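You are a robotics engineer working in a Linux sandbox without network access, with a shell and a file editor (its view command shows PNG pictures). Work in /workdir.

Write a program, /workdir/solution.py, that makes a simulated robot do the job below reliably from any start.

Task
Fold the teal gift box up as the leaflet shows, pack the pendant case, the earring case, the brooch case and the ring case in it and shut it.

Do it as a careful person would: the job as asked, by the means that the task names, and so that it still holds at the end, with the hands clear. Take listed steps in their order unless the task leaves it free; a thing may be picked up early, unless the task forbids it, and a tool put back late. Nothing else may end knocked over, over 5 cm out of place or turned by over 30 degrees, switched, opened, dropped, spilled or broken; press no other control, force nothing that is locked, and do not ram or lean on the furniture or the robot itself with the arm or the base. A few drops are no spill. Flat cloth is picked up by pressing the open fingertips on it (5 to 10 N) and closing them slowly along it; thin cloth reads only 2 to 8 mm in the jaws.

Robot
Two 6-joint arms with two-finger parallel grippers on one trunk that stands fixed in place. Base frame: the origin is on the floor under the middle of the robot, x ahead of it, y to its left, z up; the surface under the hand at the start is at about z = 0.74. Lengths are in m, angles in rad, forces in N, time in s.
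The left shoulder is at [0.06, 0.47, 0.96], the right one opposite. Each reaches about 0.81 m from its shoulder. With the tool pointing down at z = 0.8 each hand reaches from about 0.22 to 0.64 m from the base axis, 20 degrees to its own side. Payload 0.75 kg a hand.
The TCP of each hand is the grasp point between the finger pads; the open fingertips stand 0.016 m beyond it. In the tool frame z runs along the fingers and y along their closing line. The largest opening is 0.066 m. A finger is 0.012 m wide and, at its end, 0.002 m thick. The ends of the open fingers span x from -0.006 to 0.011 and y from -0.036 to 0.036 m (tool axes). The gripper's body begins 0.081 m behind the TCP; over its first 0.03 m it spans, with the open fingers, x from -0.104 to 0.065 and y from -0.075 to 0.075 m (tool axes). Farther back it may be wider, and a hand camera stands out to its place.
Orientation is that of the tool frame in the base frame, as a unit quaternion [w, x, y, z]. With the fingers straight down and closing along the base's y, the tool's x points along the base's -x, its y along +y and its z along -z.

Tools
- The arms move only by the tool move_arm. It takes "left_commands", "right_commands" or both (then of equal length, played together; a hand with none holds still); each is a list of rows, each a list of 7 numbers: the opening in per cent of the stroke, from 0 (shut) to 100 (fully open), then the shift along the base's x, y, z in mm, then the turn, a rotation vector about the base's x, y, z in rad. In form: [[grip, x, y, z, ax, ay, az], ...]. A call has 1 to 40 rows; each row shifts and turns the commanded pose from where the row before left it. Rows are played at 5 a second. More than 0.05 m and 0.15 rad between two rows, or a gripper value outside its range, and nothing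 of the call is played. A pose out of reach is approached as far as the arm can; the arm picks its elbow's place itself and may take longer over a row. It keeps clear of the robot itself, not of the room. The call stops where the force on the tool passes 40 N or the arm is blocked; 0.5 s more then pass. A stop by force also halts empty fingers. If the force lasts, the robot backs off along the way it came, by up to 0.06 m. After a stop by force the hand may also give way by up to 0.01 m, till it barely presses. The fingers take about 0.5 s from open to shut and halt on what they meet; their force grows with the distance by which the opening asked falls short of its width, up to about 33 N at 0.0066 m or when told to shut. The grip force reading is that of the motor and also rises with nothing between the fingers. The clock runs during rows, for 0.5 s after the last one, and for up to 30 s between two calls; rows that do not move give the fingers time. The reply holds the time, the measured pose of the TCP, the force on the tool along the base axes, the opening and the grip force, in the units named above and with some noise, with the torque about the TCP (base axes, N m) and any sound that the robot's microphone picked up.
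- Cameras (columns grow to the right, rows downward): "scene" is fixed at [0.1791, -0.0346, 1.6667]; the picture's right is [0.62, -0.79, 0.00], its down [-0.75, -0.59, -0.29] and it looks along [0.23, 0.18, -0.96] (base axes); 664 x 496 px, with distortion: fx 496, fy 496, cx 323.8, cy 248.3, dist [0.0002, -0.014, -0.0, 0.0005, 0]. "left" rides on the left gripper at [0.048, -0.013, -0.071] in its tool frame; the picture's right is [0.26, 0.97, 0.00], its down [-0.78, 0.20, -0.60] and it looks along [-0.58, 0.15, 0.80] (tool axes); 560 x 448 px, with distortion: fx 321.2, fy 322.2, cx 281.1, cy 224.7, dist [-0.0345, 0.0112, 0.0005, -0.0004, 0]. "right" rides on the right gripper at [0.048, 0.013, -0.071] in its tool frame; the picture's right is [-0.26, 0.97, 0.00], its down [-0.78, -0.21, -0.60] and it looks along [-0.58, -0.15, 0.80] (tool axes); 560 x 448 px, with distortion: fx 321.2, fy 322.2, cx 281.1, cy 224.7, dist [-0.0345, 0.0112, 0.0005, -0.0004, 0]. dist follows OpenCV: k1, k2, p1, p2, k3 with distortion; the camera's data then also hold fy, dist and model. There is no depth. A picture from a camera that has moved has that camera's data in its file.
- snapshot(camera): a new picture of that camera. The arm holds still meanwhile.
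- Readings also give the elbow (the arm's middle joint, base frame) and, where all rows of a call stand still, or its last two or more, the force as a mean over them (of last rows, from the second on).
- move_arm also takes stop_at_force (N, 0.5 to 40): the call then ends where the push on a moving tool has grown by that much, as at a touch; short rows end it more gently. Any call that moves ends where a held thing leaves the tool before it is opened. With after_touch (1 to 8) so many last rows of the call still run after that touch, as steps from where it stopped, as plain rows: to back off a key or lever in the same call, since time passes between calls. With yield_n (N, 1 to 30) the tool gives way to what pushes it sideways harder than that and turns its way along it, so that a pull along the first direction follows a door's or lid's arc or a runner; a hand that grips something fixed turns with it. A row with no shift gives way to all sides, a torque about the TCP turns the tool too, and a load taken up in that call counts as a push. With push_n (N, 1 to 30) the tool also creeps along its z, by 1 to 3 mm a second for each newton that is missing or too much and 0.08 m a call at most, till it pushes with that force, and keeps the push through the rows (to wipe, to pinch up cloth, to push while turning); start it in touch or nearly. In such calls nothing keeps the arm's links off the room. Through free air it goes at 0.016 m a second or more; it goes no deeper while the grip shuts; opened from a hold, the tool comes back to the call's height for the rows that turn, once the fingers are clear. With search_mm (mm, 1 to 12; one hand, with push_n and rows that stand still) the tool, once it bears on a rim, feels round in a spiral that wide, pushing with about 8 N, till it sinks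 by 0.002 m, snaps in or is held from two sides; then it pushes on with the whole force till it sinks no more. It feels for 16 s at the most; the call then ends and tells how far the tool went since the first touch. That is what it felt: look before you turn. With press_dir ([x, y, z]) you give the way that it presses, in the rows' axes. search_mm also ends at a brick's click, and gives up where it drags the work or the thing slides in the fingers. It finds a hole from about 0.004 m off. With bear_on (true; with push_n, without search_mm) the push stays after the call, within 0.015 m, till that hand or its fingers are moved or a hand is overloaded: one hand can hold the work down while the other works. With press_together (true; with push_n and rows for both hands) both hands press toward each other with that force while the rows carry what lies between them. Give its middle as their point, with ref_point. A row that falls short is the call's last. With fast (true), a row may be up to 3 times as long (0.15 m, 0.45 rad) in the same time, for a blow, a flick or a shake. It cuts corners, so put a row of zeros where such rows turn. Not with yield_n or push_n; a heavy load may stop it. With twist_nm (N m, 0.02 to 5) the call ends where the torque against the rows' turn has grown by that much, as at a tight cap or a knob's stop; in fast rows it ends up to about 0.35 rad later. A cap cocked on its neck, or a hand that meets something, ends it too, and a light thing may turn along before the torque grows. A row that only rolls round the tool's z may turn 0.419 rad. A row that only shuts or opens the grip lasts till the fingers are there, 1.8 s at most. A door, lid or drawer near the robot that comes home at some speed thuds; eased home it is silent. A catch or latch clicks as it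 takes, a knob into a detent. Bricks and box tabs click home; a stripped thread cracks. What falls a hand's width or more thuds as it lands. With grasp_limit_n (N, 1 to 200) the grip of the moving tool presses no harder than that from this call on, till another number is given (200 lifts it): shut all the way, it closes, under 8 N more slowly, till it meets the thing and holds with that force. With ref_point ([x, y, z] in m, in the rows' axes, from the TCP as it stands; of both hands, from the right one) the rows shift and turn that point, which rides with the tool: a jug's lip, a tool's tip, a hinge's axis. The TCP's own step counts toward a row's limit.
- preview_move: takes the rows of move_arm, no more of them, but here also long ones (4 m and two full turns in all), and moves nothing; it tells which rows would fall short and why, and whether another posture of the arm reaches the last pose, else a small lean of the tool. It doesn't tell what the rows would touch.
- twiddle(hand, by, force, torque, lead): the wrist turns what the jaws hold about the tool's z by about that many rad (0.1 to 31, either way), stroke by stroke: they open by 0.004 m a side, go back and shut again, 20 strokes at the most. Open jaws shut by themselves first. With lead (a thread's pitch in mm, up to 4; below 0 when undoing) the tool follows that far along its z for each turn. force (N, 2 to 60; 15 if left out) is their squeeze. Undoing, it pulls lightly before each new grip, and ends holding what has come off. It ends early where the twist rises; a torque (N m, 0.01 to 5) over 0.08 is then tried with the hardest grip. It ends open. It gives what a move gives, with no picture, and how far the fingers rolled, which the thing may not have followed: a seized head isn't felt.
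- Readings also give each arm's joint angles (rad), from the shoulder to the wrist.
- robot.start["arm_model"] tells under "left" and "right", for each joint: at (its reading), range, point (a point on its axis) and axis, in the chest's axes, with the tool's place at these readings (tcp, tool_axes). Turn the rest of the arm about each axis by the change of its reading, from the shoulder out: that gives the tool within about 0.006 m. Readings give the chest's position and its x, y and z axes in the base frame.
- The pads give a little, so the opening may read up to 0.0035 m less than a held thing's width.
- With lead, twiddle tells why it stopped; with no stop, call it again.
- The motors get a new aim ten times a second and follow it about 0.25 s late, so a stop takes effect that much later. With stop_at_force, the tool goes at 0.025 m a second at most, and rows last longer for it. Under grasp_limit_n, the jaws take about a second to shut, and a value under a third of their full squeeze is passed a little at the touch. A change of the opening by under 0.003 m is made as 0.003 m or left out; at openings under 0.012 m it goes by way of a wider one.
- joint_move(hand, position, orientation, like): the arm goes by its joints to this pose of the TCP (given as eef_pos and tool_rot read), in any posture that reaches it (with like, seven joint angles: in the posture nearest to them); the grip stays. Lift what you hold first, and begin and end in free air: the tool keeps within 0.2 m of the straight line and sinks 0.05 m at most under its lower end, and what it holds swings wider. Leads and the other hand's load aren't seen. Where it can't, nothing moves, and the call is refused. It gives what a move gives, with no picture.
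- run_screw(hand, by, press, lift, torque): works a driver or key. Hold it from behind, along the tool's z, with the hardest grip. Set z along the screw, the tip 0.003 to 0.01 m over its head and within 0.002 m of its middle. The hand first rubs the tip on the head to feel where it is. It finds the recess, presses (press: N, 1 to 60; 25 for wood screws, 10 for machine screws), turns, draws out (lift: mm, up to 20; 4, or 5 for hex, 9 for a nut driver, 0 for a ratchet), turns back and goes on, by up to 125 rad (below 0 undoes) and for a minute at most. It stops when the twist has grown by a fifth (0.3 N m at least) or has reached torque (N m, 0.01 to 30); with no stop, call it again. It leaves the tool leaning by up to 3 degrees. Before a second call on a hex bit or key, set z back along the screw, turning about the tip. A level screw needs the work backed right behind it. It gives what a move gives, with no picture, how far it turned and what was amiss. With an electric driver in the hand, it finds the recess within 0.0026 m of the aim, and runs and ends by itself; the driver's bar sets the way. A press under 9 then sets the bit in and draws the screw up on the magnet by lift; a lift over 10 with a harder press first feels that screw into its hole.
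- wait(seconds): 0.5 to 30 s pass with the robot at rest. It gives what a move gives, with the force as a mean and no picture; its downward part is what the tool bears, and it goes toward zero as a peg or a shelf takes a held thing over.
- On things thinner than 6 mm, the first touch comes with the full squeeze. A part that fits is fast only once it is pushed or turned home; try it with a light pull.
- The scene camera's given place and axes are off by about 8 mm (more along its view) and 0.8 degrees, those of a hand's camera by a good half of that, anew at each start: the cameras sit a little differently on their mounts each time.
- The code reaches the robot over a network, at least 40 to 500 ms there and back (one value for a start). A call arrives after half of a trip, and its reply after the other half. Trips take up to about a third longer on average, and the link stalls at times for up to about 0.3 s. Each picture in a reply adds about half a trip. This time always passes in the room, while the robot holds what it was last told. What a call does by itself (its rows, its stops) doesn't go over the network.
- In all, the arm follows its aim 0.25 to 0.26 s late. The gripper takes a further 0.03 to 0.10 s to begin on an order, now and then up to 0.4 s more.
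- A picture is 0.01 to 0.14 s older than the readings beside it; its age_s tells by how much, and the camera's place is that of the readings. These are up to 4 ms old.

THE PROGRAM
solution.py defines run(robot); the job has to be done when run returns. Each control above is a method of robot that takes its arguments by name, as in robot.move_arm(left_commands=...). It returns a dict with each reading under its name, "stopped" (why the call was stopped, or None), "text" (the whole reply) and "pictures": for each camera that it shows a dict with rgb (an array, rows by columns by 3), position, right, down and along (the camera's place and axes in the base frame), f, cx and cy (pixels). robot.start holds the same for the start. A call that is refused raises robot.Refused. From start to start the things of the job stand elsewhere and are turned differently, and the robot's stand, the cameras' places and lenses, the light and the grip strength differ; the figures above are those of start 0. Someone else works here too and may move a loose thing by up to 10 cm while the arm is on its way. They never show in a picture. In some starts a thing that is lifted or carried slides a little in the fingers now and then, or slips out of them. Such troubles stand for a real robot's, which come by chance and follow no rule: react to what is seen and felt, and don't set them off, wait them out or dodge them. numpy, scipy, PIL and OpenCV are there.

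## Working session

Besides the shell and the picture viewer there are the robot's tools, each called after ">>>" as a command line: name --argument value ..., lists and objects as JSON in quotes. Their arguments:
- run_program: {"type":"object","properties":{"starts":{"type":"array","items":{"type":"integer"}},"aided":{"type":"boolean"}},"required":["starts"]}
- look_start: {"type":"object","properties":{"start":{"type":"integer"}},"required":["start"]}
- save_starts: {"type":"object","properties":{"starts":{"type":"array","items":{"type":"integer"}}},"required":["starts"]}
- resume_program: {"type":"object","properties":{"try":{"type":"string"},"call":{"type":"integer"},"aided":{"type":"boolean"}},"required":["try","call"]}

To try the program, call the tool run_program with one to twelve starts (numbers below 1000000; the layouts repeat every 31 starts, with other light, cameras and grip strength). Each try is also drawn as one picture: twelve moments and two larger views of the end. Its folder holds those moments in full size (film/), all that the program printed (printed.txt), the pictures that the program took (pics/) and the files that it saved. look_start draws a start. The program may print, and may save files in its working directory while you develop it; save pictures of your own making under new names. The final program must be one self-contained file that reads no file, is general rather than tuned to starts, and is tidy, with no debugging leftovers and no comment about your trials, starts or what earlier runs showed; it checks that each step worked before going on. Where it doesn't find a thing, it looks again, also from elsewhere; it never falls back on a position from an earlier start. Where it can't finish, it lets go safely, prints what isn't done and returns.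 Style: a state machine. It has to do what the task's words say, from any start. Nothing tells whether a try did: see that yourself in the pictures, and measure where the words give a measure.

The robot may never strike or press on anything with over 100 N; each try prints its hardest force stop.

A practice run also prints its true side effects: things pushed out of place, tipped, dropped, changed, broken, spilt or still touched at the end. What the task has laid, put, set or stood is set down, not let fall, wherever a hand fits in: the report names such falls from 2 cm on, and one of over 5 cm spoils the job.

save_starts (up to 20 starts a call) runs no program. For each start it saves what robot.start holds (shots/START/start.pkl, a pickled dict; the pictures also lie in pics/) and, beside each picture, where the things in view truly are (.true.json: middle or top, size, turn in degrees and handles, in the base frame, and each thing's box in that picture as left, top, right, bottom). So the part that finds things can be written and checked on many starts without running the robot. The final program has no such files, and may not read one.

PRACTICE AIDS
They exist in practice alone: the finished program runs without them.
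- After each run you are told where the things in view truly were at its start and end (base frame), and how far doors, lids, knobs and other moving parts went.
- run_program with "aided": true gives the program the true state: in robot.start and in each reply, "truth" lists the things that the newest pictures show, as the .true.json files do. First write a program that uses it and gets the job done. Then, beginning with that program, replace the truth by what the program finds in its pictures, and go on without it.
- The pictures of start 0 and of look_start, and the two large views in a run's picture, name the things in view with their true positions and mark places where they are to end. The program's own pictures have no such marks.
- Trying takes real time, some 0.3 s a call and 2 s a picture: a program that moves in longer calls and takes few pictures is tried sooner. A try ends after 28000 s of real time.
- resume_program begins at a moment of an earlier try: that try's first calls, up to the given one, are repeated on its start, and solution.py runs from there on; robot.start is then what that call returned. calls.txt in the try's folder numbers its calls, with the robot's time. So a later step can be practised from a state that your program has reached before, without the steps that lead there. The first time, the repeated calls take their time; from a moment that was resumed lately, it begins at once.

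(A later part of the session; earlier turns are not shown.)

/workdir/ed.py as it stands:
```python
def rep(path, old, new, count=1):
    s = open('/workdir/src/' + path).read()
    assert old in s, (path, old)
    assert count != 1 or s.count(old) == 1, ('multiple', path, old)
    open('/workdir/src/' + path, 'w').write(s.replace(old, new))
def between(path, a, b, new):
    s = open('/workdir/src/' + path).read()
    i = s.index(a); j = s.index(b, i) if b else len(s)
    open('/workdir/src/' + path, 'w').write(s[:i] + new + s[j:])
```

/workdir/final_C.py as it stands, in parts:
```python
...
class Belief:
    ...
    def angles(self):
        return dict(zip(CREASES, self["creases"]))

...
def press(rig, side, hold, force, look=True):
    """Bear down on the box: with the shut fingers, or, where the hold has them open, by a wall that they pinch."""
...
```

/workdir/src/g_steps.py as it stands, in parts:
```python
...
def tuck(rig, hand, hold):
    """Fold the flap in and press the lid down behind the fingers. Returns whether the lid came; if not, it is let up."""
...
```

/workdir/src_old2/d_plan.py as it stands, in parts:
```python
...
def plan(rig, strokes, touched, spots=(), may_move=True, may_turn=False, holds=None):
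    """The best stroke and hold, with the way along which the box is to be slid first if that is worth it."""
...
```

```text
truly, at the start (base frame, m): teal gift box middle [0.394, 0.234, 0.741], turned -92.0 degrees; pendant case middle [0.526, 0.015, 0.752], turned 174.0 degrees; teal gift box inside top [0.395, 0.233, 0.743], turned -92.0 degrees; earring case middle [0.445, 0.029, 0.752], turned 164.0 degrees; brooch case middle [0.512, -0.064, 0.752], turned 167.0 degrees; ring case middle [0.431, -0.05, 0.752], turned 178.0 degrees; teal gift box front wall middle [0.307, 0.237, 0.741], turned to -0.0 degrees (shut 90.0, open 0.0); teal gift box wall top middle [0.283, 0.238, 0.741], turned to -0.0 degrees (shut 90.0, open 0.0); teal gift box right side middle [0.389, 0.127, 0.741], turned to 0.0 degrees (shut 90.0, open 0.0); teal gift box right front ear middle [0.301, 0.131, 0.741], turned to -0.0 degrees (shut 90.0, open 0.0); order tray middle [0.48, -0.018, 0.744], turned 170.0 degrees; teal gift box inner wall middle [0.26, 0.239, 0.741], turned to 0.0 degrees (shut 90.0, open 0.0); teal gift box back wall middle [0.48, 0.23, 0.741], turned to -0.0 degrees (shut 90.0, open 0.0); teal gift box left side middle [0.398, 0.34, 0.741], turned to 0.0 degrees (shut 90.0, open 0.0); teal gift box left front ear middle [0.31, 0.343, 0.741], turned to -0.0 degrees (shut 90.0, open 0.0); teal gift box right back ear middle [0.475, 0.124, 0.741], turned to 0.0 degrees (shut 90.0, open 0.0)
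truly, at the end (base frame, m): teal gift box middle [0.328, 0.178, 0.741], turned 0.0 degrees; teal gift box back wall middle [0.329, 0.245, 0.762], turned to 87.0 degrees (shut 90.0, open 0.0); polishing cloth middle [0.458, -0.297, 0.756], its own corners [[0.374, -0.263, 0.741], [0.354, -0.345, 0.742], [0.524, -0.295, 0.741], [0.495, -0.172, 0.741]], 32% lying open; teal gift box lid middle [0.328, 0.185, 0.78], turned to 94.7 degrees (shut 90.0, open 0.0); teal gift box left lid wing middle [0.249, 0.183, 0.765], turned to 100.4 degrees (shut 90.0, open 0.0); teal gift box right lid wing middle [0.409, 0.182, 0.765], turned to 97.0 degrees (shut 90.0, open 0.0); teal gift box left side middle [0.242, 0.178, 0.762], turned to 90.8 degrees (shut 90.0, open 0.0); teal gift box right side middle [0.415, 0.177, 0.762], turned to 89.6 degrees (shut 90.0, open 0.0); folded work t-shirt middle [0.422, 0.691, 0.769], turned -89.0 degrees; folded work t-shirt middle [0.428, 0.683, 0.749], turned -91.0 degrees; teal gift box wall top middle [0.328, 0.114, 0.782], turned to 85.3 degrees (shut 90.0, open 0.0); teal gift box inner wall middle [0.328, 0.118, 0.762], turned to 93.7 degrees (shut 90.0, open 0.0); teal gift box front wall middle [0.328, 0.111, 0.762], turned to 89.3 degrees (shut 90.0, open 0.0)
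truly, parts that move: teal gift box front wall turns from 90 (shut) to 0 (open) degrees: -0 at the start, -1.6 to 90.7 on the way, 89.3 at the end; teal gift box wall top turns from 90 (shut) to 0 (open) degrees: -0 at the start, -0.4 to 88 on the way, 85.3 at the end; teal gift box right side turns from 90 (shut) to 0 (open) degrees: 0 at the start, 0 to 141.3 on the way, 89.6 at the end; teal gift box right front ear turns from 90 (shut) to 0 (open) degrees: -0 at the start, -14.6 to 146.9 on the way, 89.5 at the end; teal gift box inner wall turns from 90 (shut) to 0 (open) degrees: 0 at the start, -1.2 to 122.5 on the way, 93.7 at the end; teal gift box back wall turns from 90 (shut) to 0 (open) degrees: -0 at the start, -0.4 to 90.6 on the way, 87 at the end; teal gift box left side turns from 90 (shut) to 0 (open) degrees: 0 at the start, 0 to 143.5 on the way, 90.8 at the end; teal gift box left front ear turns from 90 (shut) to 0 (open) degrees: -0 at the start, -15.4 to 150.7 on the way, 89.5 at the end
Setback: the brooch case has moved.
The box is folded, packed and shut.

start 221: the program ran to its end; ended at 1600 s after 711 calls; force stops 0; side effects: none; picture: runs/091_start221/film.png
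truly, at the start (base frame, m): teal gift box middle [0.324, 0.234, 0.741], turned -65.0 degrees; pendant case middle [0.31, 0.007, 0.752], turned -85.0 degrees; teal gift box inside top [0.326, 0.235, 0.743], turned -65.0 degrees; earring case middle [0.311, -0.075, 0.752], turned -95.0 degrees; brooch case middle [0.39, 0.008, 0.752], turned -92.0 degrees; ring case middle [0.391, -0.074, 0.752], turned -81.0 degrees; order tray middle [0.351, -0.032, 0.744], turned -89.0 degrees; teal gift box right front ear middle [0.29, 0.1, 0.741], turned to -0.0 degrees (shut 90.0, open 0.0); teal gift box back wall middle [0.403, 0.271, 0.741], turned to -0.0 degrees (shut 90.0, open 0.0); teal gift box left back ear middle [0.356, 0.367, 0.741], turned to 0.0 degrees (shut 90.0, open 0.0); teal gift box left side middle [0.278, 0.33, 0.741], turned to 0.0 degrees (shut 90.0, open 0.0); teal gift box right side middle [0.37, 0.138, 0.741], turned to 0.0 degrees (shut 90.0, open 0.0); teal gift box lid middle [0.476, 0.306, 0.741], turned to -0.0 degrees (shut 90.0, open 0.0); teal gift box left lid wing middle [0.437, 0.395, 0.741], turned to 0.0 degrees (shut 90.0, open 0.0); teal gift box right back ear middle [0.447, 0.175, 0.741], turned to 0.0 degrees (shut 90.0, open 0.0); teal gift box inner wall middle [0.204, 0.177, 0.741], turned to 0.0 degrees (shut 90.0, open 0.0)
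truly, at the end (base frame, m): teal gift box inside top [0.332, 0.171, 0.743], turned -1.0 degrees; polishing cloth middle [0.408, -0.297, 0.756], its own corners [[0.324, -0.263, 0.741], [0.304, -0.345, 0.742], [0.474, -0.295, 0.741], [0.445, -0.172, 0.741]], 32% lying open; teal gift box back wall middle [0.334, 0.237, 0.762], turned to 87.0 degrees (shut 90.0, open 0.0); teal gift box lid middle [0.332, 0.176, 0.78], turned to 94.6 degrees (shut 90.0, open 0.0); teal gift box left lid wing middle [0.251, 0.176, 0.765], turned to 94.5 degrees (shut 90.0, open 0.0); teal gift box left side middle [0.245, 0.172, 0.762], turned to 89.7 degrees (shut 90.0, open 0.0); folded work t-shirt middle [0.372, 0.691, 0.769], turned -89.0 degrees; teal gift box right lid wing middle [0.411, 0.172, 0.765], turned to 100.0 degrees (shut 90.0, open 0.0); folded work t-shirt middle [0.378, 0.683, 0.749], turned -91.0 degrees; teal gift box right side middle [0.418, 0.167, 0.762], turned to 89.9 degrees (shut 90.0, open 0.0); teal gift box wall top middle [0.33, 0.106, 0.782], turned to 84.8 degrees (shut 90.0, open 0.0); teal gift box lid flap middle [0.331, 0.114, 0.762], turned to 84.8 degrees (shut 90.0, open 0.0); teal gift box inner wall middle [0.33, 0.11, 0.762], turned to 94.1 degrees (shut 90.0, open 0.0); teal gift box front wall middle [0.33, 0.102, 0.762], turned to 89.3 degrees (shut 90.0, open 0.0); order tray middle [0.351, -0.032, 0.744], turned -89.0 degrees; stone tray middle [0.525, -0.77, 0.744], turned -90.0 degrees
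truly, parts that move: teal gift box right front ear turns from 90 (shut) to 0 (open) degrees: -0 at the start, -25.6 to 147.5 on the way, 89.5 at the end; teal gift box back wall turns from 90 (shut) to 0 (open) degrees: -0 at the start, -0.7 to 90.6 on the way, 87 at the end; teal gift box left back ear turns from 90 (shut) to 0 (open) degrees: 0 at the start, -13.5 to 151.5 on the way, 89.3 at the end; teal gift box left side turns from 90 (shut) to 0 (open) degrees: 0 at the start, 0 to 142.5 on the way, 89.7 at the end; teal gift box right side turns from 90 (shut) to 0 (open) degrees: 0 at the start, 0 to 145.2 on the way, 89.9 at the end; teal gift box lid turns from 90 (shut) to 0 (open) degrees: -0 at the start, -0.5 to 94.6 on the way, 94.6 at the end; teal gift box left lid wing turns from 90 (shut) to 0 (open) degrees: 0 at the start, 0 to 167.3 on the way, 94.5 at the end; teal gift box right back ear turns from 90 (shut) to 0 (open) degrees: 0 at the start, -25.6 to 151.6 on the way, 89.3 at the end
The box is folded, packed and shut.
```

```bash
cd /workdir; grep -l "press the lid home" runs/*/log.txt | tail; python - <<'E'
import cv2,glob,numpy as np
ims=[]
for n in range(212,222):
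    f=cv2.imread('runs/091_start%d/film.png'%n); 
    if n==212: print(f.shape)
    fs=sorted(glob.glob('runs/091_start%d/pics/*.png'%n),key=lambda f:int(f.split('/')[-1].split('_')[0]))
    fs=[x for x in fs if 'right' in x][-1]
    im=cv2.resize(cv2.imread(fs),(400,320)); cv2.putText(im,str(n),(8,28),0,1,(0,255,255),2); ims.append(im)
cv2.imwrite('m.png',np.vstack([np.hstack(ims[:5]),np.hstack(ims[5:])]))
E
```

```text
(1000, 1280, 3)
```

View /workdir/m.png

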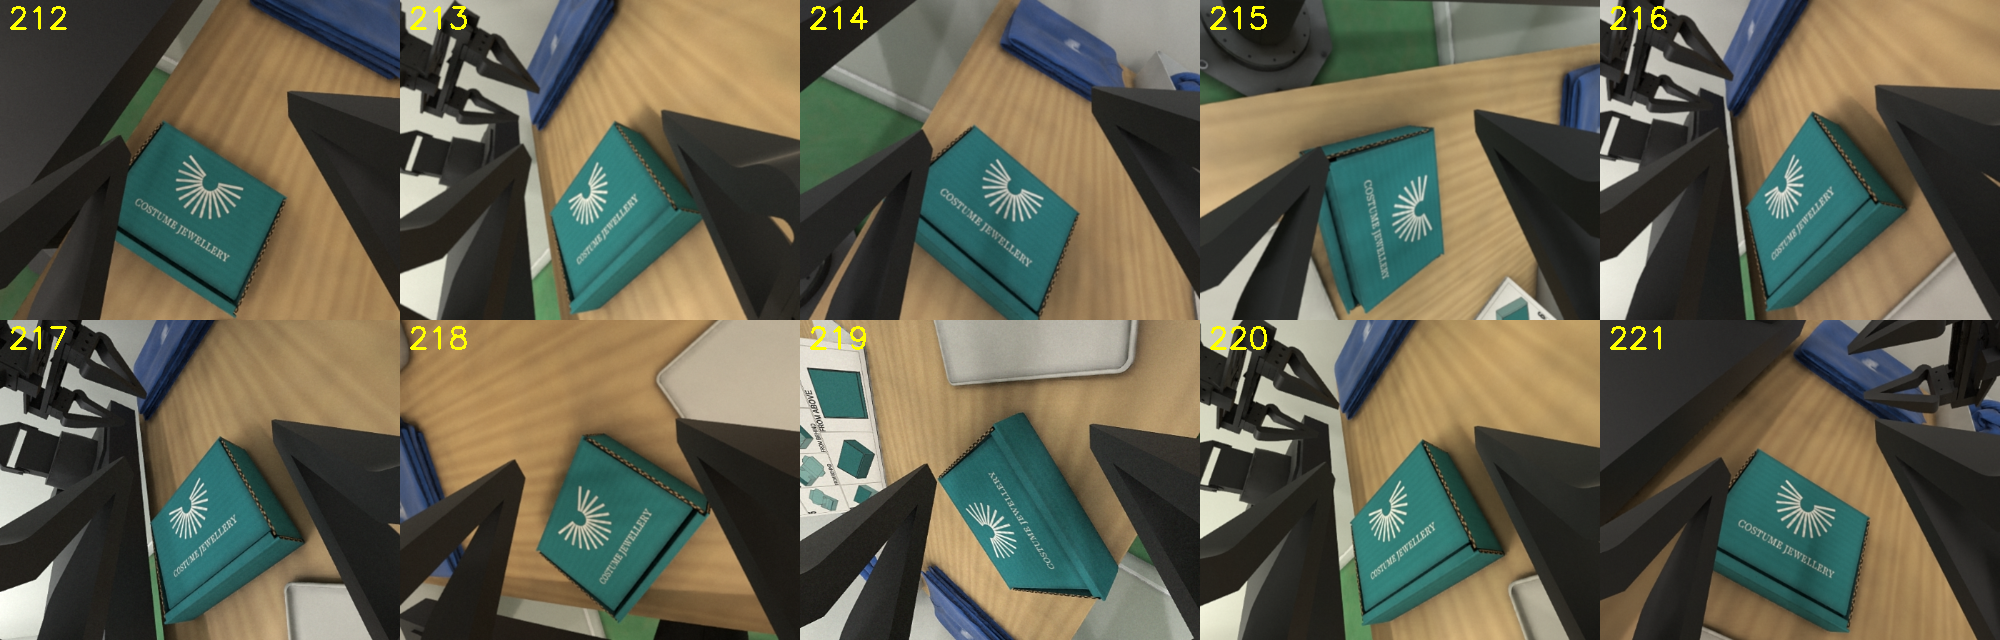

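View /workdir/runs/091_start215/film.png

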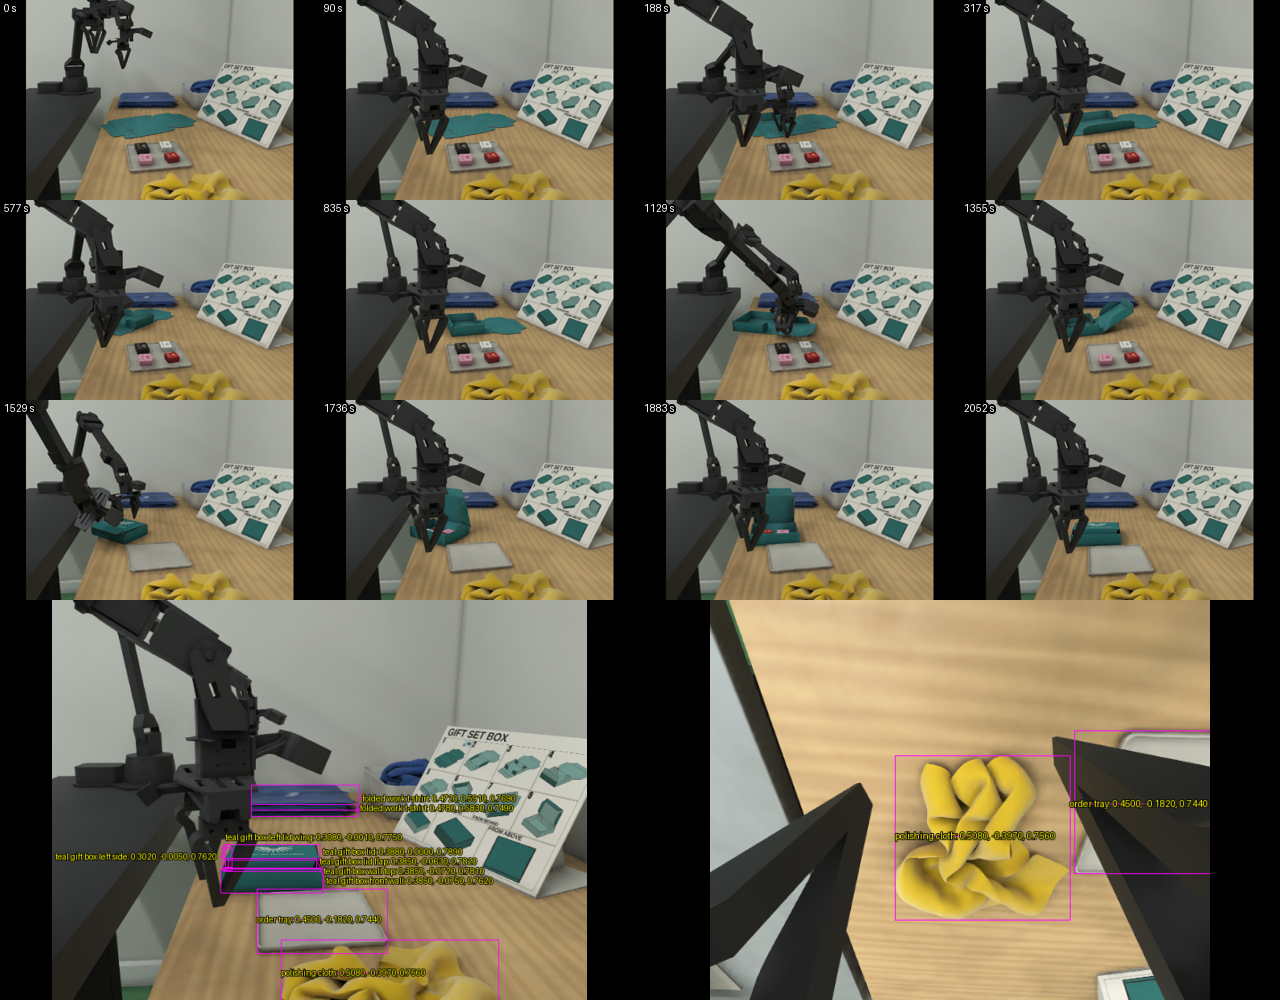

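```bash
cd /workdir; python - <<'E'
import cv2,glob,numpy as np,os
d='runs/091_start215'
fs=sorted(glob.glob(d+'/pics/*.png'),key=lambda f:int(f.split('/')[-1].split('_')[0]))
fs=[f for f in fs if not os.path.basename(f).startswith('000')]
sn=[l.split() for l in open(d+'/calls.txt') if 'snapshot' in l]
sel=[(f,s) for f,s in zip(fs[-len(sn):],sn) if float(s[1])>1470]
print(len(fs),len(sn),len(sel)); ims=[]
for f,s in sel[:48]:
    im=cv2.resize(cv2.imread(f),(250,200)); cv2.putText(im,'%s c%s %ds'%(os.path.basename(f)[:5],s[0],float(s[1])),(3,16),0,.5,(0,255,255),1); ims.append(im)
while len(ims)%8: ims.append(ims[0]*0)
cv2.imwrite('m.png',np.vstack([np.hstack(ims[i:i+8]) for i in range(0,len(ims),8)]))
E
```

```text
156 156 41
```

View /workdir/m.png

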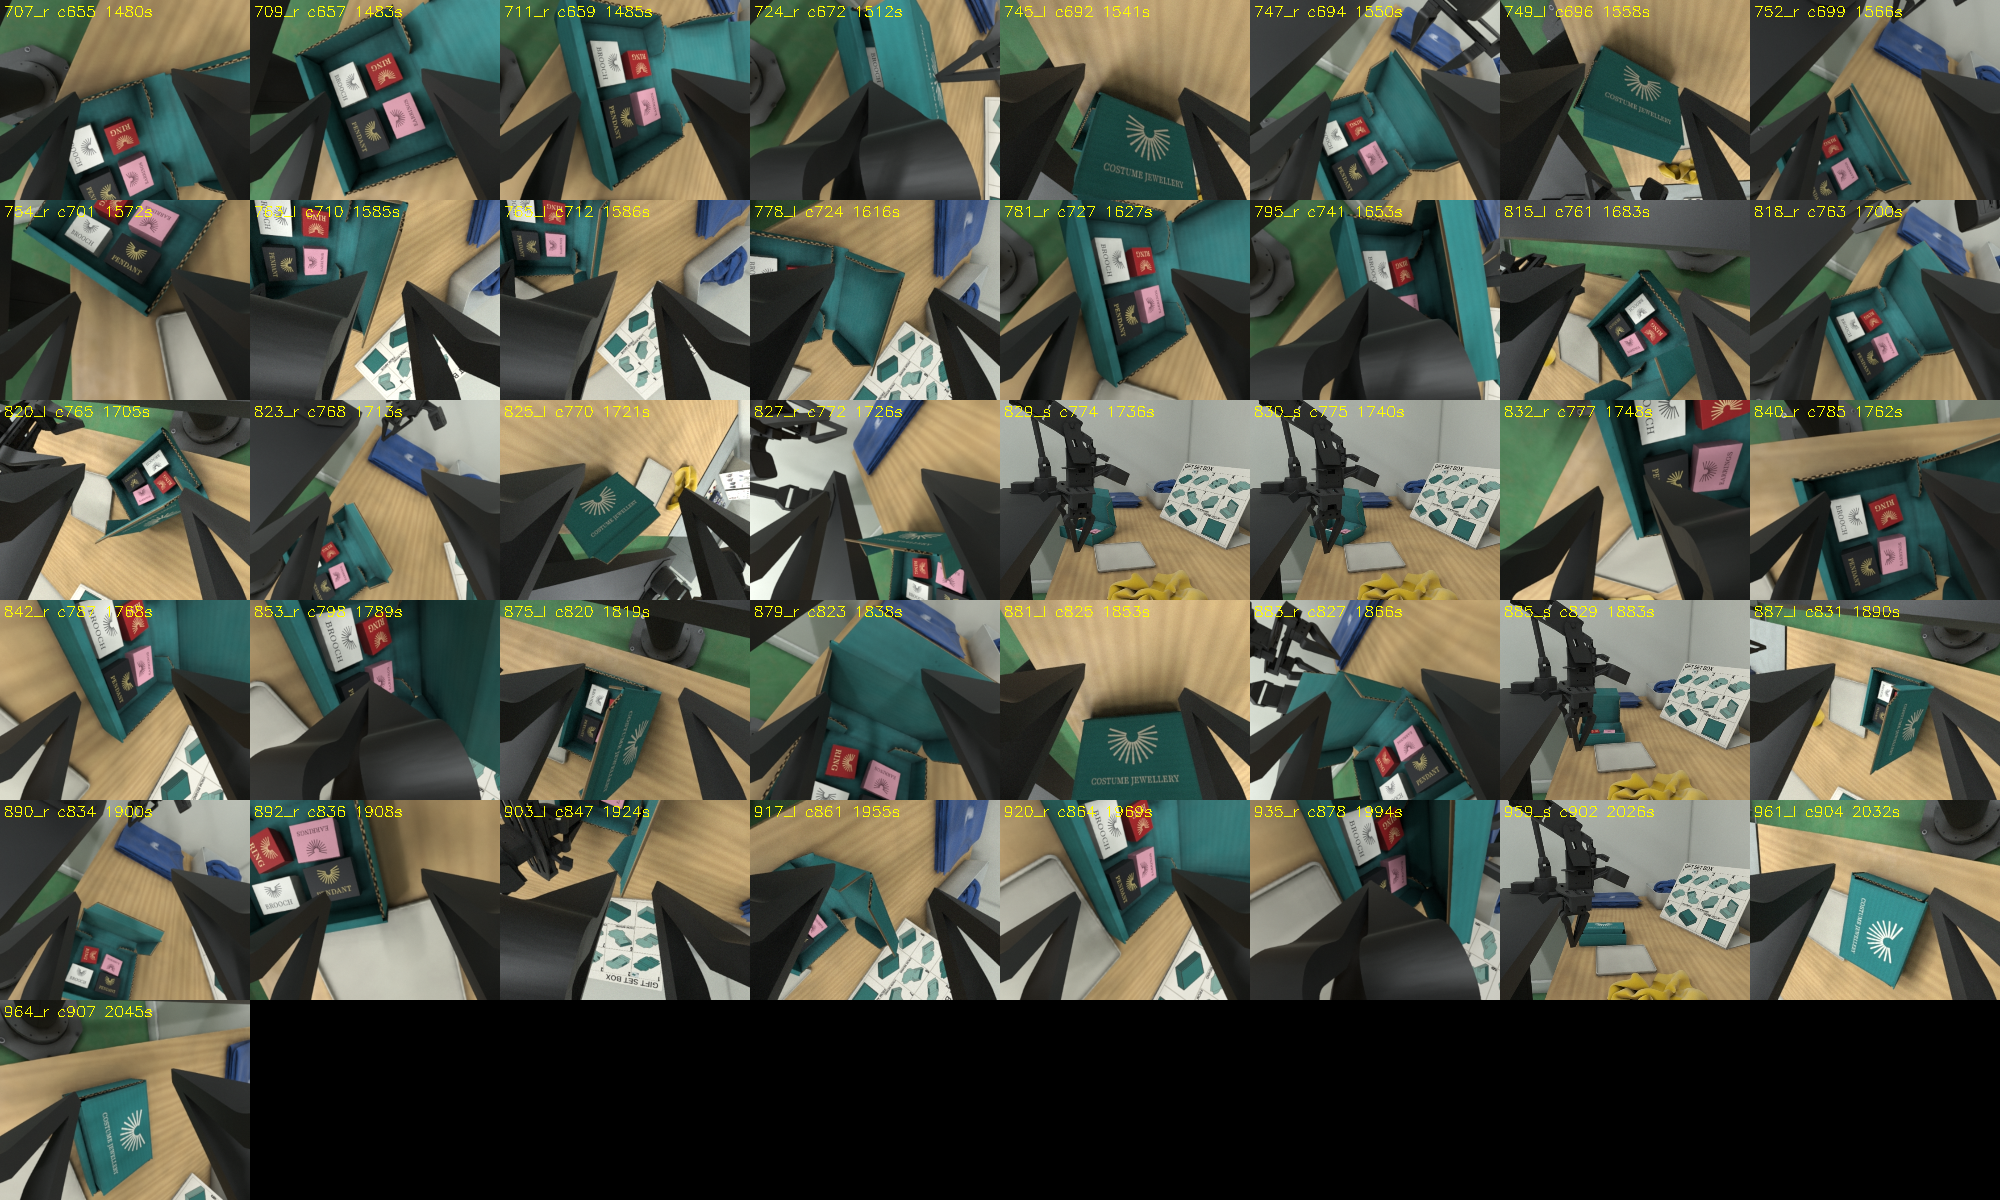

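```bash
cd /workdir; cmp solution.py final_C.py && echo same; grep -n "lid_pressed" src/*.py; sed -n '/^def shut/,$p' src/g_steps.py
```

```text
same
src/c_motion.py:97:        self.lid_pressed = False
src/g_steps.py:486:    rig.lid_pressed = any(tuck(rig, hand, hold) for _ in range(3))
src/g_steps.py:487:    if rig.lid_pressed:
src/g_steps.py:489:        rig.lid_pressed = not rig.move(side, hand.at(88 * DEG, 12, 3), hand.at(93 * DEG, 15, 3), speed=0.02)
src/g_steps.py:551:    rig.lid_pressed = True
src/h_job.py:67:            return [] if rig.lid_pressed else [partial(seating, angles)]
def shutting(angles):
    strokes = choices(lid_keys, angles, COVER, u=millimetres(0), lean=degrees(28, best=28), pitch=PITCHES, flip=FLIPS)
    fronts = choices(front_keys, angles, PANELS, u=millimetres(0), lean=degrees(38, 46, best=40), pitch=PITCHES,
                     flip=FLIPS)
    passing = np.concatenate([card_points({**angles, "back": SQUARE, "lid": lid * DEG}, ["flap"]) for lid in (35, 42, 50)])
    spare = [clearance(hold.poses[0], 0.0, passing, passing) for hold in fronts]
    for hold, room in zip(fronts, spare):
        hold.cost += 25 * max(0, 8 * MM - room)
    fronts = [hold for hold, room in zip(fronts, spare) if room > 0]
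    return Task("shut the lid", ["lid", "back", "flap"], strokes, [fronts], shut)


class LidHand:
    """The hand that has carried the lid over, up to this key, and now bears on it."""

    def __init__(self, rig, side, key, flip):
        self.rig, self.side, self.key, self.box = rig, side, key, rig.belief.box()
        self.finger, self.start = TIP + INNER * flip * key.opening / 2 * EY, key.angles["lid"]

    def felt(self):
        """The lid's angle, by where the finger on it has got to."""
        hinge = inverse(self.box @ fold_frame("lid", self.key.angles))
        now, meant = (carry(hinge @ pose, self.finger) for pose in (self.rig.pose(self.side), self.box @ self.key.pose))
        return self.key.angles["lid"] + np.arctan2(now[1], now[0]) - np.arctan2(meant[1], meant[0])

    def at(self, angle, down, forward):
        """Its key, in the base frame, for the lid at this angle and these forces on it."""
        key = lowered(self.key, angle + self.key.angles["lid"] - self.start, np.array([0, -forward, -down]))
        return Key(self.box @ key.pose, key.opening, self.box[:3, :3] @ key.push)


def shut(rig, plan):
    """One hand brings the lid over; the other holds the box meanwhile, then folds the flap in behind the front wall.

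    The first hand leaves by the way it came, so that a lid which springs open again is let up gently.
    """
    belief, side, front, hold = rig.belief, plan.side, OTHER[plan.side], plan.holds[0]
    press(rig, front, hold, 22.0)
    keys = plan.stroke.make(belief.angles())[:-1]
    rig.travel(side, belief.box() @ keys[0].pose, keys[0].opening)
    follow(rig, side, keys[1:-2])
    follow(rig, front, [Key(shifted(hold.poses[0], np.array(way) * MM), 0.0) for way in (0, (0, -8, 8), (0, -40, 35))])
    follow(rig, side, keys[-2:], 0.04)
    hand = LidHand(rig, side, keys[-1], plan.stroke.make.args[-1])
    rig.lid_pressed = any(tuck(rig, hand, hold) for _ in range(3))
    if rig.lid_pressed:
        expect(belief, back=88 * DEG, lid=93 * DEG, flap=87 * DEG)
        rig.lid_pressed = not rig.move(side, hand.at(88 * DEG, 12, 3), hand.at(93 * DEG, 15, 3), speed=0.02)
    else:
        expect(belief, **SPRUNG)
    off = hand.box[:3, :3] @ (0, 0.003, 0.008)
    rig.move(side, rig.aim(side), shifted(rig.aim(side), off), speed=0.02)
    rig.move(side, *[shifted(hand.box @ key.pose, off) for key in keys[:-7:-1]], speed=0.06)
    rig.back_off(side, 0.04)
    belief.disturb(4 * MM)


def tuck(rig, hand, hold):
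    """Fold the flap in and press the lid down behind the fingers. Returns whether the lid came; if not, it is let up."""
    belief, front = rig.belief, OTHER[hand.side]
    for name, angle, spread in (("back", SQUARE, 1), ("lid", hand.felt(), 3), ("flap", belief.angle("flap"), 4),
                                ("left back ear", SQUARE, 1), ("right back ear", SQUARE, 1)):
        belief.guess(name, angle, spread * DEG)
    belief.disturb(4 * MM)
    take_in(belief, rig.picture(front), searches=[(0.0, 0.0)])
    along = belief.box()[:2, 0]                # from so near, nothing shows where the box lies along its front wall
    belief.guess("place", belief["place"] - np.r_[along * (along @ (belief.box() - hand.box)[:2, 3]), 0],
                 [3 * MM, 3 * MM, 0.02])
    angles = belief.angles()
    back, lid, flap = (angles[name] for name in COVER)
    hand.start, bias = lid, lid - hand.felt()

    def on_flap(lid_angle, flap_angle):
        return tuck_keys([(back, lid_angle, flap_angle)], *hold.make.args, angles)[0]

    def together(key, angle, down):
        rig.move_both({front: on_box(rig, [key]), hand.side: [hand.at(angle, down, key.push[1])]}, 0.025)

    key, out = on_flap(lid, flap), panel_frames(np.eye(4), angles)["flap"][:3, :3] @ -EZ
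    follow(rig, front, [Key(shifted(key.pose, way), 0.0) for way in (0.012 * out - 0.02 * EY, 0.006 * out)], 0.06)
    rig.settle(front)
    for i, stage in enumerate(np.linspace((lid, flap), (lid + 3 * DEG, 115 * DEG), 6)):
        key = on_flap(*stage)
        together(key, *((lid, 4) if i < 2 else (lid - 1.5 * DEG, 0)))
    drop = carry(key.pose, TIP)[2] - 48 * MM
    key = key._replace(pose=shifted(key.pose, (0, -0.15 * drop, -drop)), push=key.push - 1.5 * EZ)
    together(key, lid + 0.4 * DEG * drop / MM - 2 * DEG, 0)
    for force in (6, 10, 14):
        together(key, 80 * DEG, force)
        if hand.felt() + bias > 73 * DEG:
            break
    came = hand.felt() + bias > 70 * DEG
    if not came:
        together(key, lid - 4 * DEG, 0)
    together(Key(shifted(key.pose, (0, -0.014, 0.003)), 0.0), *((81 * DEG, 8) if came else (lid, 0)))
    follow(rig, front, [Key(shifted(key.pose, (0, -0.05, 0.035)), 0.0)])
    return came


def seating(angles):
    spots = [carry(panel_frames(np.eye(4), angles)["lid"], (x * MM, 0.205, 0)) / MM for x in (0, -30, 30)]
    return Task("press the lid home", ["lid", "back", "flap"], holds_on(spots, [angles]), [], seat)


def seat(rig, plan):
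    """Press on a lid whose flap is in, and follow it down."""
    key = plan.stroke.keys[0]
    press(rig, plan.side, plan.stroke, 5.0)
    follow(rig, plan.side, [Key(shifted(key.pose, (0.044 - carry(key.pose, TIP)[2]) * EZ), 0.0, -10 * EZ)], 0.02)
    rig.lid_pressed = True
    unpress(rig, plan.side)
    expect(rig.belief, lid=93 * DEG)
```

```bash
cd /workdir; cat src/h_job.py; sed -n '/^def haul/,/^def [a-z_]*(.*):$/p' src/f_acts.py | head -90
```

```text
# ---------------------------------------------------------------- the job

class Job:
    """The state machine. Each state is a method that returns the next one."""

    TRIES, SETBACKS = 7, 22                    # how often one step is tried, and how many troubles are borne in all
    HAULS = 10                                 # how often the box is slid for one step

    def __init__(self, robot):
        self.rig = Rig(robot)
        self.plan, self.aims, self.tries, self.troubles = None, [], Counter(), []
        self.calibrated, self.tips_seen, self.done = False, set(), False

    def run(self):
        state = self.find
        while state:
            try:
                state = state()
            except (Trouble, self.rig.robot.Refused) as trouble:
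                print(f"Setback: {trouble}.")
                self.troubles.append(str(trouble))
                if state == self.give_up:
                    break
                state = self.recover if len(self.troubles) < self.SETBACKS else self.give_up
        self.report()

    def find(self):
        """Find the flat blank, and learn from looking at it how the arms and the cameras truly stand."""
        rig, belief = self.rig, self.rig.belief
        pictures = [rig.picture(camera, None if self.troubles else rig.robot.start) for camera in (*SIDES, "scene")]
        for side, picture in zip(SIDES, pictures):
            self.see_tips(picture)
            rig.anchor(side)
        belief.guess("place", find_blank(belief, pictures), [0.02, 0.02, 0.06])
        if not any([belief.fit_box(picture) for picture in pictures]):
            raise Trouble("the blank is not to be seen")
        rig.room.see(belief, pictures[2])
        spot_cases(rig, pictures[2], CASES)
        pictures = []
        for side in SIDES[::-1]:
            for picture in survey(rig, side, 5):
                self.see_tips(picture)
                if take_in(belief, picture) is not None:
                    pictures.append(picture)
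        if len(self.tips_seen) < 2 or len(pictures) < 6:
            raise Trouble("the blank and the fingers do not show well enough")
        for picture in pictures:
            rig.room.see(belief, picture)
        spot_cases(rig, overlook(rig), CASES)
        self.calibrated = True
        for name in CASES:
            if name not in rig.room.cases:
                locate(rig, name)
        return self.choose

    def see_tips(self, picture):
        if picture.camera not in self.tips_seen and self.rig.belief.fit_tips(picture):
            self.tips_seen.add(picture.camera)

    def open_steps(self):
        """The makers of the tasks that may come next."""
        rig, angles = self.rig, self.rig.belief.angles()
        loose = [name for name in CASES if name not in rig.belief.packed]
        if is_down(angles) and not loose:
            return [] if rig.lid_pressed else [partial(seating, angles)]
        steps = folding_steps(angles) or repacking(rig)
        if steps:
            return steps
        if loose:
            locate(rig, loose[0])
            return self.open_steps() if loose[0] in rig.belief.packed else [partial(packing, rig, loose[0])]
        return [partial(shutting, angles)]

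    def choose(self):
        """Pick the next step and the way to do it; slide the box first if the arms cannot do it where it lies."""
        steps = self.open_steps()
        if not steps:
            return self.finish
        self.plan, way = plan_any(self.rig, steps, self.aims)
        if way:
            overlook(self.rig)
            self.plan, way = plan_any(self.rig, steps, self.aims)
        if not way:
            return self.perform
        self.aims.append(placed(way[-1]))
        if len(self.aims) > self.HAULS:
            self.troubles.append("the box cannot be brought into reach")
            return self.give_up
        haul(self.rig, way)
        return self.choose

    def perform(self):
        rig, plan, task, self.aims = self.rig, self.plan, self.plan.task, []
        self.tries[task.name] += 1
        if self.tries[task.name] > self.TRIES:
            self.troubles.append(f"it did not work to {task.name}")
            return self.give_up
        for side, stroke in [(plan.side, plan.stroke)] + [(OTHER[plan.side], hold) for hold in plan.holds]:
            rig.tried[task.name].append((side, rig.solve(side, rig.belief.box() @ stroke.poses[-1])))
        task.perform(rig, plan)
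        return self.check

    def check(self):
        """See what the step has done to the creases; the next choice goes by that."""
        if self.plan.task.creases:
            self.rig.belief.disturb(2 * MM, 3 * DEG)
            self.examine()
        return self.choose

    def examine(self):
        belief, plan = self.rig.belief, self.plan
        examine(self.rig, [name for name in plan.task.creases if name not in belief.locked], plan.side)
        if "flap" in plan.task.creases[1:] and not is_down(belief.angles()):
            examine(self.rig, ["flap"], plan.side)
        if is_latched(belief.angles()):
            belief.lock_front()

    def let_go(self):
        """Open the fingers and draw them off, the box being held down meanwhile if it was."""
        rig, holder = self.rig, self.rig.holder
        for side in SIDES:
            rig.anchor(side)
        if holder:
            rig.move(holder, Key(rig.aim(holder), 0.0, -HOLD * EZ))
        for side in sorted(SIDES, key=lambda side: side == holder):
            try:
                if side == holder:
                    unpress(rig, side)
                elif gap(rig.aim(side), parking(side))[0] > 0.02:
                    rig.grip(side, min(rig.hands[side].width + 0.026, STROKE), grasp_limit_n=200)
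                    rig.back_off(side, 0.06)
            except NoWay:
                rig.rise(side)
        park(rig, *SIDES)
        for side in SIDES:
            rig.anchor(side)

    def recover(self):
        """Get the hands clear and see afresh how things stand."""
        self.let_go()
        if not self.calibrated:
            return self.find
        self.rig.belief.disturb(8 * MM, 7 * DEG)
        overlook(self.rig)
        if self.plan:
            self.examine()
        return self.choose

    def finish(self):
        park(self.rig, *SIDES)
        self.done = True

    def give_up(self):
        self.let_go()

    def report(self):
        angles = self.rig.belief.angles()
        undone = ["folding the box"] * bool(folding_steps(angles))
        undone += [f"packing the {name}" for name in CASES if name not in self.rig.belief.packed]
        reason = "".join(f" ({trouble})" for trouble in self.troubles[-1:])
        print("The box is folded, packed and shut." if self.done
              else f"Not done: {', '.join(undone + ['seeing the lid shut'])}{reason}.")


def run(robot):
    Job(robot).run()
def haul(rig, way):
    """Slide the box through these places: by a standing wall if it has one, else under the pressing fingers."""
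    belief = rig.belief
    while way:
        angles, boxes = belief.angles(), placed([belief["place"], *way])
        walls = standing_walls(angles)
        grips = [grip for wall in walls
                 for grip in choices(partial(wall_keys, wall), angles, [wall, *ROLL], u=millimetres(0, -30, 30),
                                     pitch=degrees(0, -25, 25, -45, 45), flip=FLIPS)]
        options = []
        for grip, side in product(grips or holds_on(product([0], (0, -45, 45), [3]), [angles]), SIDES):
            ease, chain = grip.ease(rig, side, boxes), rig.hands[side].chain
            steady = np.r_[True, abs(np.diff(chain.joints(boxes @ grip.poses[-1]), axis=0)).max(axis=1) < 1]
            span = np.cumprod(np.isfinite(ease) & steady).sum()
            options.append((span, ease[:span].min(initial=1), side, grip))
        span, _, side, grip = max(options, key=lambda option: option[:2])
        if span < 2:
            raise Trouble("no hand can slide the box")
        make_way(rig, side, *(boxes[:span] @ grip.poses[-1]))
        if grips:
            keys = reach_for(rig, side, grip)
            follow(rig, side, keys)
            if rig.grip(side, 0.0, grasp_limit_n=15) < 0.5 * MM:
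                raise Trouble("the fingers missed the wall")
            rig.move(side, *[shifted(box @ keys[-1].pose, MM * EZ) for box in boxes[1:span]], speed=0.06)
            rig.grip(side, FORK, grasp_limit_n=200)
            rig.back_off(side, 0.04)
        else:
            press(rig, side, grip, 6.0)
            rig.move(side, *[Key(box @ grip.poses[0], 0.0, -6 * EZ) for box in boxes[1:span]], speed=0.05)
            unpress(rig, side)
        belief.guess("place", way[span - 2], [5 * MM, 5 * MM, 0.05])
        examine(rig, [], side)
        way = way[span - 1:] if is_near(belief.box(), boxes[span - 1], 0.025, 12 * DEG) else []
```

```bash
cd /workdir; cp -r src src_C; python - <<'E'
from ed import *
rep('g_steps.py', """    press(rig, front, hold, 22.0)
    keys = plan.stroke.make(belief.angles())[:-1]
""", """    rig.lid_pressed = False
    press(rig, front, hold, 22.0)
    keys = plan.stroke.make(belief.angles())[:-1]
""")
rep('g_steps.py', """    rig.lid_pressed = any(tuck(rig, hand, hold) for _ in range(3))
    if rig.lid_pressed:
""", """    if any(tuck(rig, hand, hold) for _ in range(3)):
""")
rep('f_acts.py', "max(options, key=lambda option: option[:2])\n        if span < 2:", "max(options, key=lambda option: option[:2], default=(0, 0, None, None))\n        if span < 2:")
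E
cat src/[a-z]_*.py > solution.py; diff final_C.py solution.py; python -c "import solution"; grep -n -A6 "^def is_down" solution.py; grep -n -A22 "^def holds_on" solution.py; grep -n -A22 "^def press" solution.py; grep -n -A32 "^def plan_any" solution.py; cat t108.py | head -50; ls -d */ | tail -30
```

```text
2062c2062
<         span, _, side, grip = max(options, key=lambda option: option[:2])
---
>         span, _, side, grip = max(options, key=lambda option: option[:2], default=(0, 0, None, None))
2558a2559
>     rig.lid_pressed = False
2566,2567c2567
<     rig.lid_pressed = any(tuck(rig, hand, hold) for _ in range(3))
<     if rig.lid_pressed:
---
>     if any(tuck(rig, hand, hold) for _ in range(3)):
258:def is_down(angles):
259-    """Whether the lid is so far down that its flap is behind the front wall."""
260-    return angles["back"] > 80 * DEG and angles["back"] + angles["lid"] > 168 * DEG
261-
262-
263-def panel_frames(floor, angles):
264-    """For each panel, the motion from the flat blank to where it is now."""
1381:def holds_on(spots, stages, wall=None):
1382-    """Ways to press on one of these spots (in mm), flat or on a wall, that keep clear of the card in these stages."""
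1383-    spots = np.array(list(spots)) * MM
1384-    make, tilts = (partial(leaning, wall), RIM_TILTS) if wall else (pressing, TILTS)
1385-    points = np.concatenate([card_points(angles) for angles in stages])
1386-    points = points[points[:, 2] > spots[0, 2] + 3 * MM]
1387-    holds = [Stroke(partial(make, spot, lean * DEG, heading * DEG, spin * DEG), stages[0], lean / 300)
1388-             for spot, (lean, heading), spin in product(spots, tilts, (0, 90, 180, 270))]
1389-    return [hold for hold in holds if hold.corners[:8 * len(PALM), 2].min() > 0.015
1390-            and clearance(hold.poses[0], 0.0, points, points) > 4 * MM]
1391-
1392-
1393-# A task is one step of the job: the strokes that could do it, the procedure that plays one, and up to two lists of
1394-# holds for the other hand: of the first it needs one all through the stroke, of the second one at its end.
1395-SPANS = slice(None), slice(-1, None)
1396-Task = namedtuple("Task", "name creases strokes holds perform")
1397-Plan = namedtuple("Plan", "score task side stroke holds index", defaults=(None,) * 5)
1398-
1399-
1400-def standing_walls(angles):
1401-    walls = [name for name in ("left side", "right side") if 60 * DEG < angles[name] < 110 * DEG]
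1402-    return walls + ["front"] if is_latched(angles) else walls
1403-
1347:def pressing(spot, lean, heading, spin, angles):
1348-    """The key at which the shut fingers stand on a spot of the box frame."""
1349-    rot = turn(heading * EZ) @ turn(lean * EY) @ turn(spin * EZ) @ DOWN
1350-    tip = np.r_[finger_hull(1, 0)[:4], finger_hull(-1, 0)[:4]]
1351-    low = tip[tip @ rot[2] < (tip @ rot[2]).min() + 0.3 * MM].mean(axis=0)
1352-    return [Key(frame(rot, spot - rot @ low), 0.0, angles=angles)]
1353-
1354-
1355-def lifted(pose, distance):
1356-    """A pose on the way off a hold, which leads up and then back along the fingers."""
1357-    rise = min(distance, 0.018)
1358-    return shifted(pose, rise * EZ - (distance - rise) * pose[:3, 2])
1359-
1360-
1361-def laid_over(pose, edge):
1362-    """The pose, shifted so that the shut fingers lie across an edge along x, their tips reaching beyond it."""
1363-    pose = shifted(pose, (edge[1] + 6 * MM - carry(pose, finger_hull(1, 0)[:4] * (1, 0, 1))[:, 1].min()) * EY)
1364-    points = carry(pose, np.r_[finger_points(1, 0), finger_points(-1, 0)])
1365-    over = points[abs(points[:, 1] - edge[1]) < MM]
1366-    return shifted(pose, (edge - over[over[:, 2].argmin()]) * (1, 0, 1))
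1367-
1368-
1369-def leaning(wall, spot, lean, heading, spin, angles):
--
2013:def press(rig, side, hold, force, look=True):
2014-    """Bear down on the box: with the shut fingers, or, where the hold has them open, by a wall that they pinch."""
2015-    key = hold.keys[0]
2016-
2017-    def over(height):
2018-        return rig.within_reach(side, lifted(rig.belief.box() @ key.pose, height))
2019-
2020-    if look:
2021-        make_way(rig, side, over(0))
2022-        rig.travel(side, over(0.04), STROKE)
2023-        confirm(rig, side)
2024-    rig.travel(side, over(0.04), key.opening)
2025-    rig.move(side, over(0.018 if key.opening else 0.007))
2026-    if key.opening or key.pose[2, 3] > 0.04:   # the top of a wall is narrow
2027-        rig.settle(side)
2028-    rig.holder, rig.hold = side, key
2029-    if key.opening:
2030-        follow(rig, side, [key], 0.04)
2031-        if rig.grip(side, 0.0, grasp_limit_n=18) < 0.3 * MM:
2032-            raise Trouble("the fingers missed the wall")
2033-    follow(rig, side, shut_on([key, key._replace(push=-force * EZ)]), 0.03)
2034-    rig.bear(side, force)
2035-    rig.belief.disturb(2 * MM)
1513:def plan_any(rig, makers, aims):
1514-    """A plan for one of some tasks, and the way along which to slide the box first if that makes it much easier.
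1515-
1516-    A box that has been slid already stays where it is if it can, and all but at its aim it counts as there.
1517-    """
1518-    tasks, best, box = [], Plan(-np.inf), rig.belief.box()
1519-    here = np.array([box] + [aim for aim in aims if is_near(aim, box, 6 * MM, 2.5 * DEG)])
1520-    for make in makers:
1521-        tasks.append(make())
1522-        best = max(best, best_plan(rig, tasks[-1], here, 0.1 * np.arange(len(here))), key=lambda plan: plan.score)
1523-        if best.score > (-1.0 if aims else 0.05):
1524-            return best, []
1525-    for margin, enough in ((0.01, 0.0), (0.0, -np.inf), (-0.012, -np.inf), (-0.025, -np.inf)):
1526-        places = Places(rig, margin)
1527-        moved = max((best_plan(rig, task, places.boxes, places.costs) for task in tasks), key=lambda plan: plan.score)
1528-        plan, way = (moved, places.way(moved.index)) if moved.score > best.score + 0.06 else (best, [])
1529-        if plan.score > enough:
1530-            return plan, way
1531-    raise Trouble(f"no hand finds a way to {tasks[0].name}")
1532-
1533-
1534-# ---------------------------------------------------------------- strokes
1535-# A fold frame is a crease's own: x out along the unfolded panel, y toward its inner face, z along the hinge.
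1536-# A hand in it leans outward by `lean` and along the hinge by `pitch`; `flip` turns it half round.
1537-
1538-LENGTH = {"side": 40.1 * MM, "wing": 32.2 * MM, "flap": 31.5 * MM, "inner": 39.4 * MM, "front": 41.6 * MM,
1539-          "lid": 124.8 * MM}
1540-SWEEP_FORCE = {"side": 6.5, "wing": 7.0, "flap": 7.5, "front": 5.0}      # what a crease takes at the finger, in N
1541-ROLL = ("front", "top", "inner")
1542-COVER = ("back", "lid", "flap")
1543-SQUARE = np.pi / 2
1544-FORK = 0.03                                # the opening at which one finger works alone
1545-OUTER, INNER = 1, -1
from t101 import *
# dry run of the re-fold of the flap and of the search for a case against a stub robot
reset(dict(back=52,lid=51,flap=31)); rig.room.bare[:]=True; rig.room.measure()
pl,way=G['_plan_any'](rig,folding_steps(B.angles()),[])
keys=pl.stroke.make(B.angles())
for k in keys[::2]: print(np.round(carry(k.pose,TIP)*1000),np.round(k.pose[:3,2],2),[round(k.angles[n]/DEG) for n in COVER], np.round(carry(inverse(panel_frames(np.eye(4),k.angles)['flap'])@k.pose,TIP)*1000))
reset(dict(back=48,lid=47,flap=62)); print(folding_steps(B.angles())); pl,way=G['_plan_any'](rig,[partial(shutting,B.angles())],[]); print(pl.score,len(way))
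reset(dict(back=0,lid=0,flap=0)); print(folding_steps(B.angles()))
reset(dict(back=0,lid=0,flap=60)); print([s().name for s in folding_steps(B.angles())])
d='runs/090_start206'
st,_=pickle.load(open('cal_206.pkl','rb')); B.restore(st); B.packed.clear(); room=rig.room; room.cases.clear(); room.hints.clear()
for k in CREASES: B.guess(k,0.,1e-3)
B.locked=(); rig.tried.clear()
G['overlook']=lambda rig: pic(d+'/pics/038_scene.png')
def v(rig,t,*a):
    print('view',np.round(t*1000)); return iter(())
G['views_of']=v
try: G['locate'](rig,'brooch case')
except Trouble as e: print(e)
__pycache__/
pics/
runs/
shots/
src/
src_C/
src_old1/
src_old2/
src_old3/
src_old4/
src_old5/
src_old6/
src_old7/
src_old8/
start0/
v/
```

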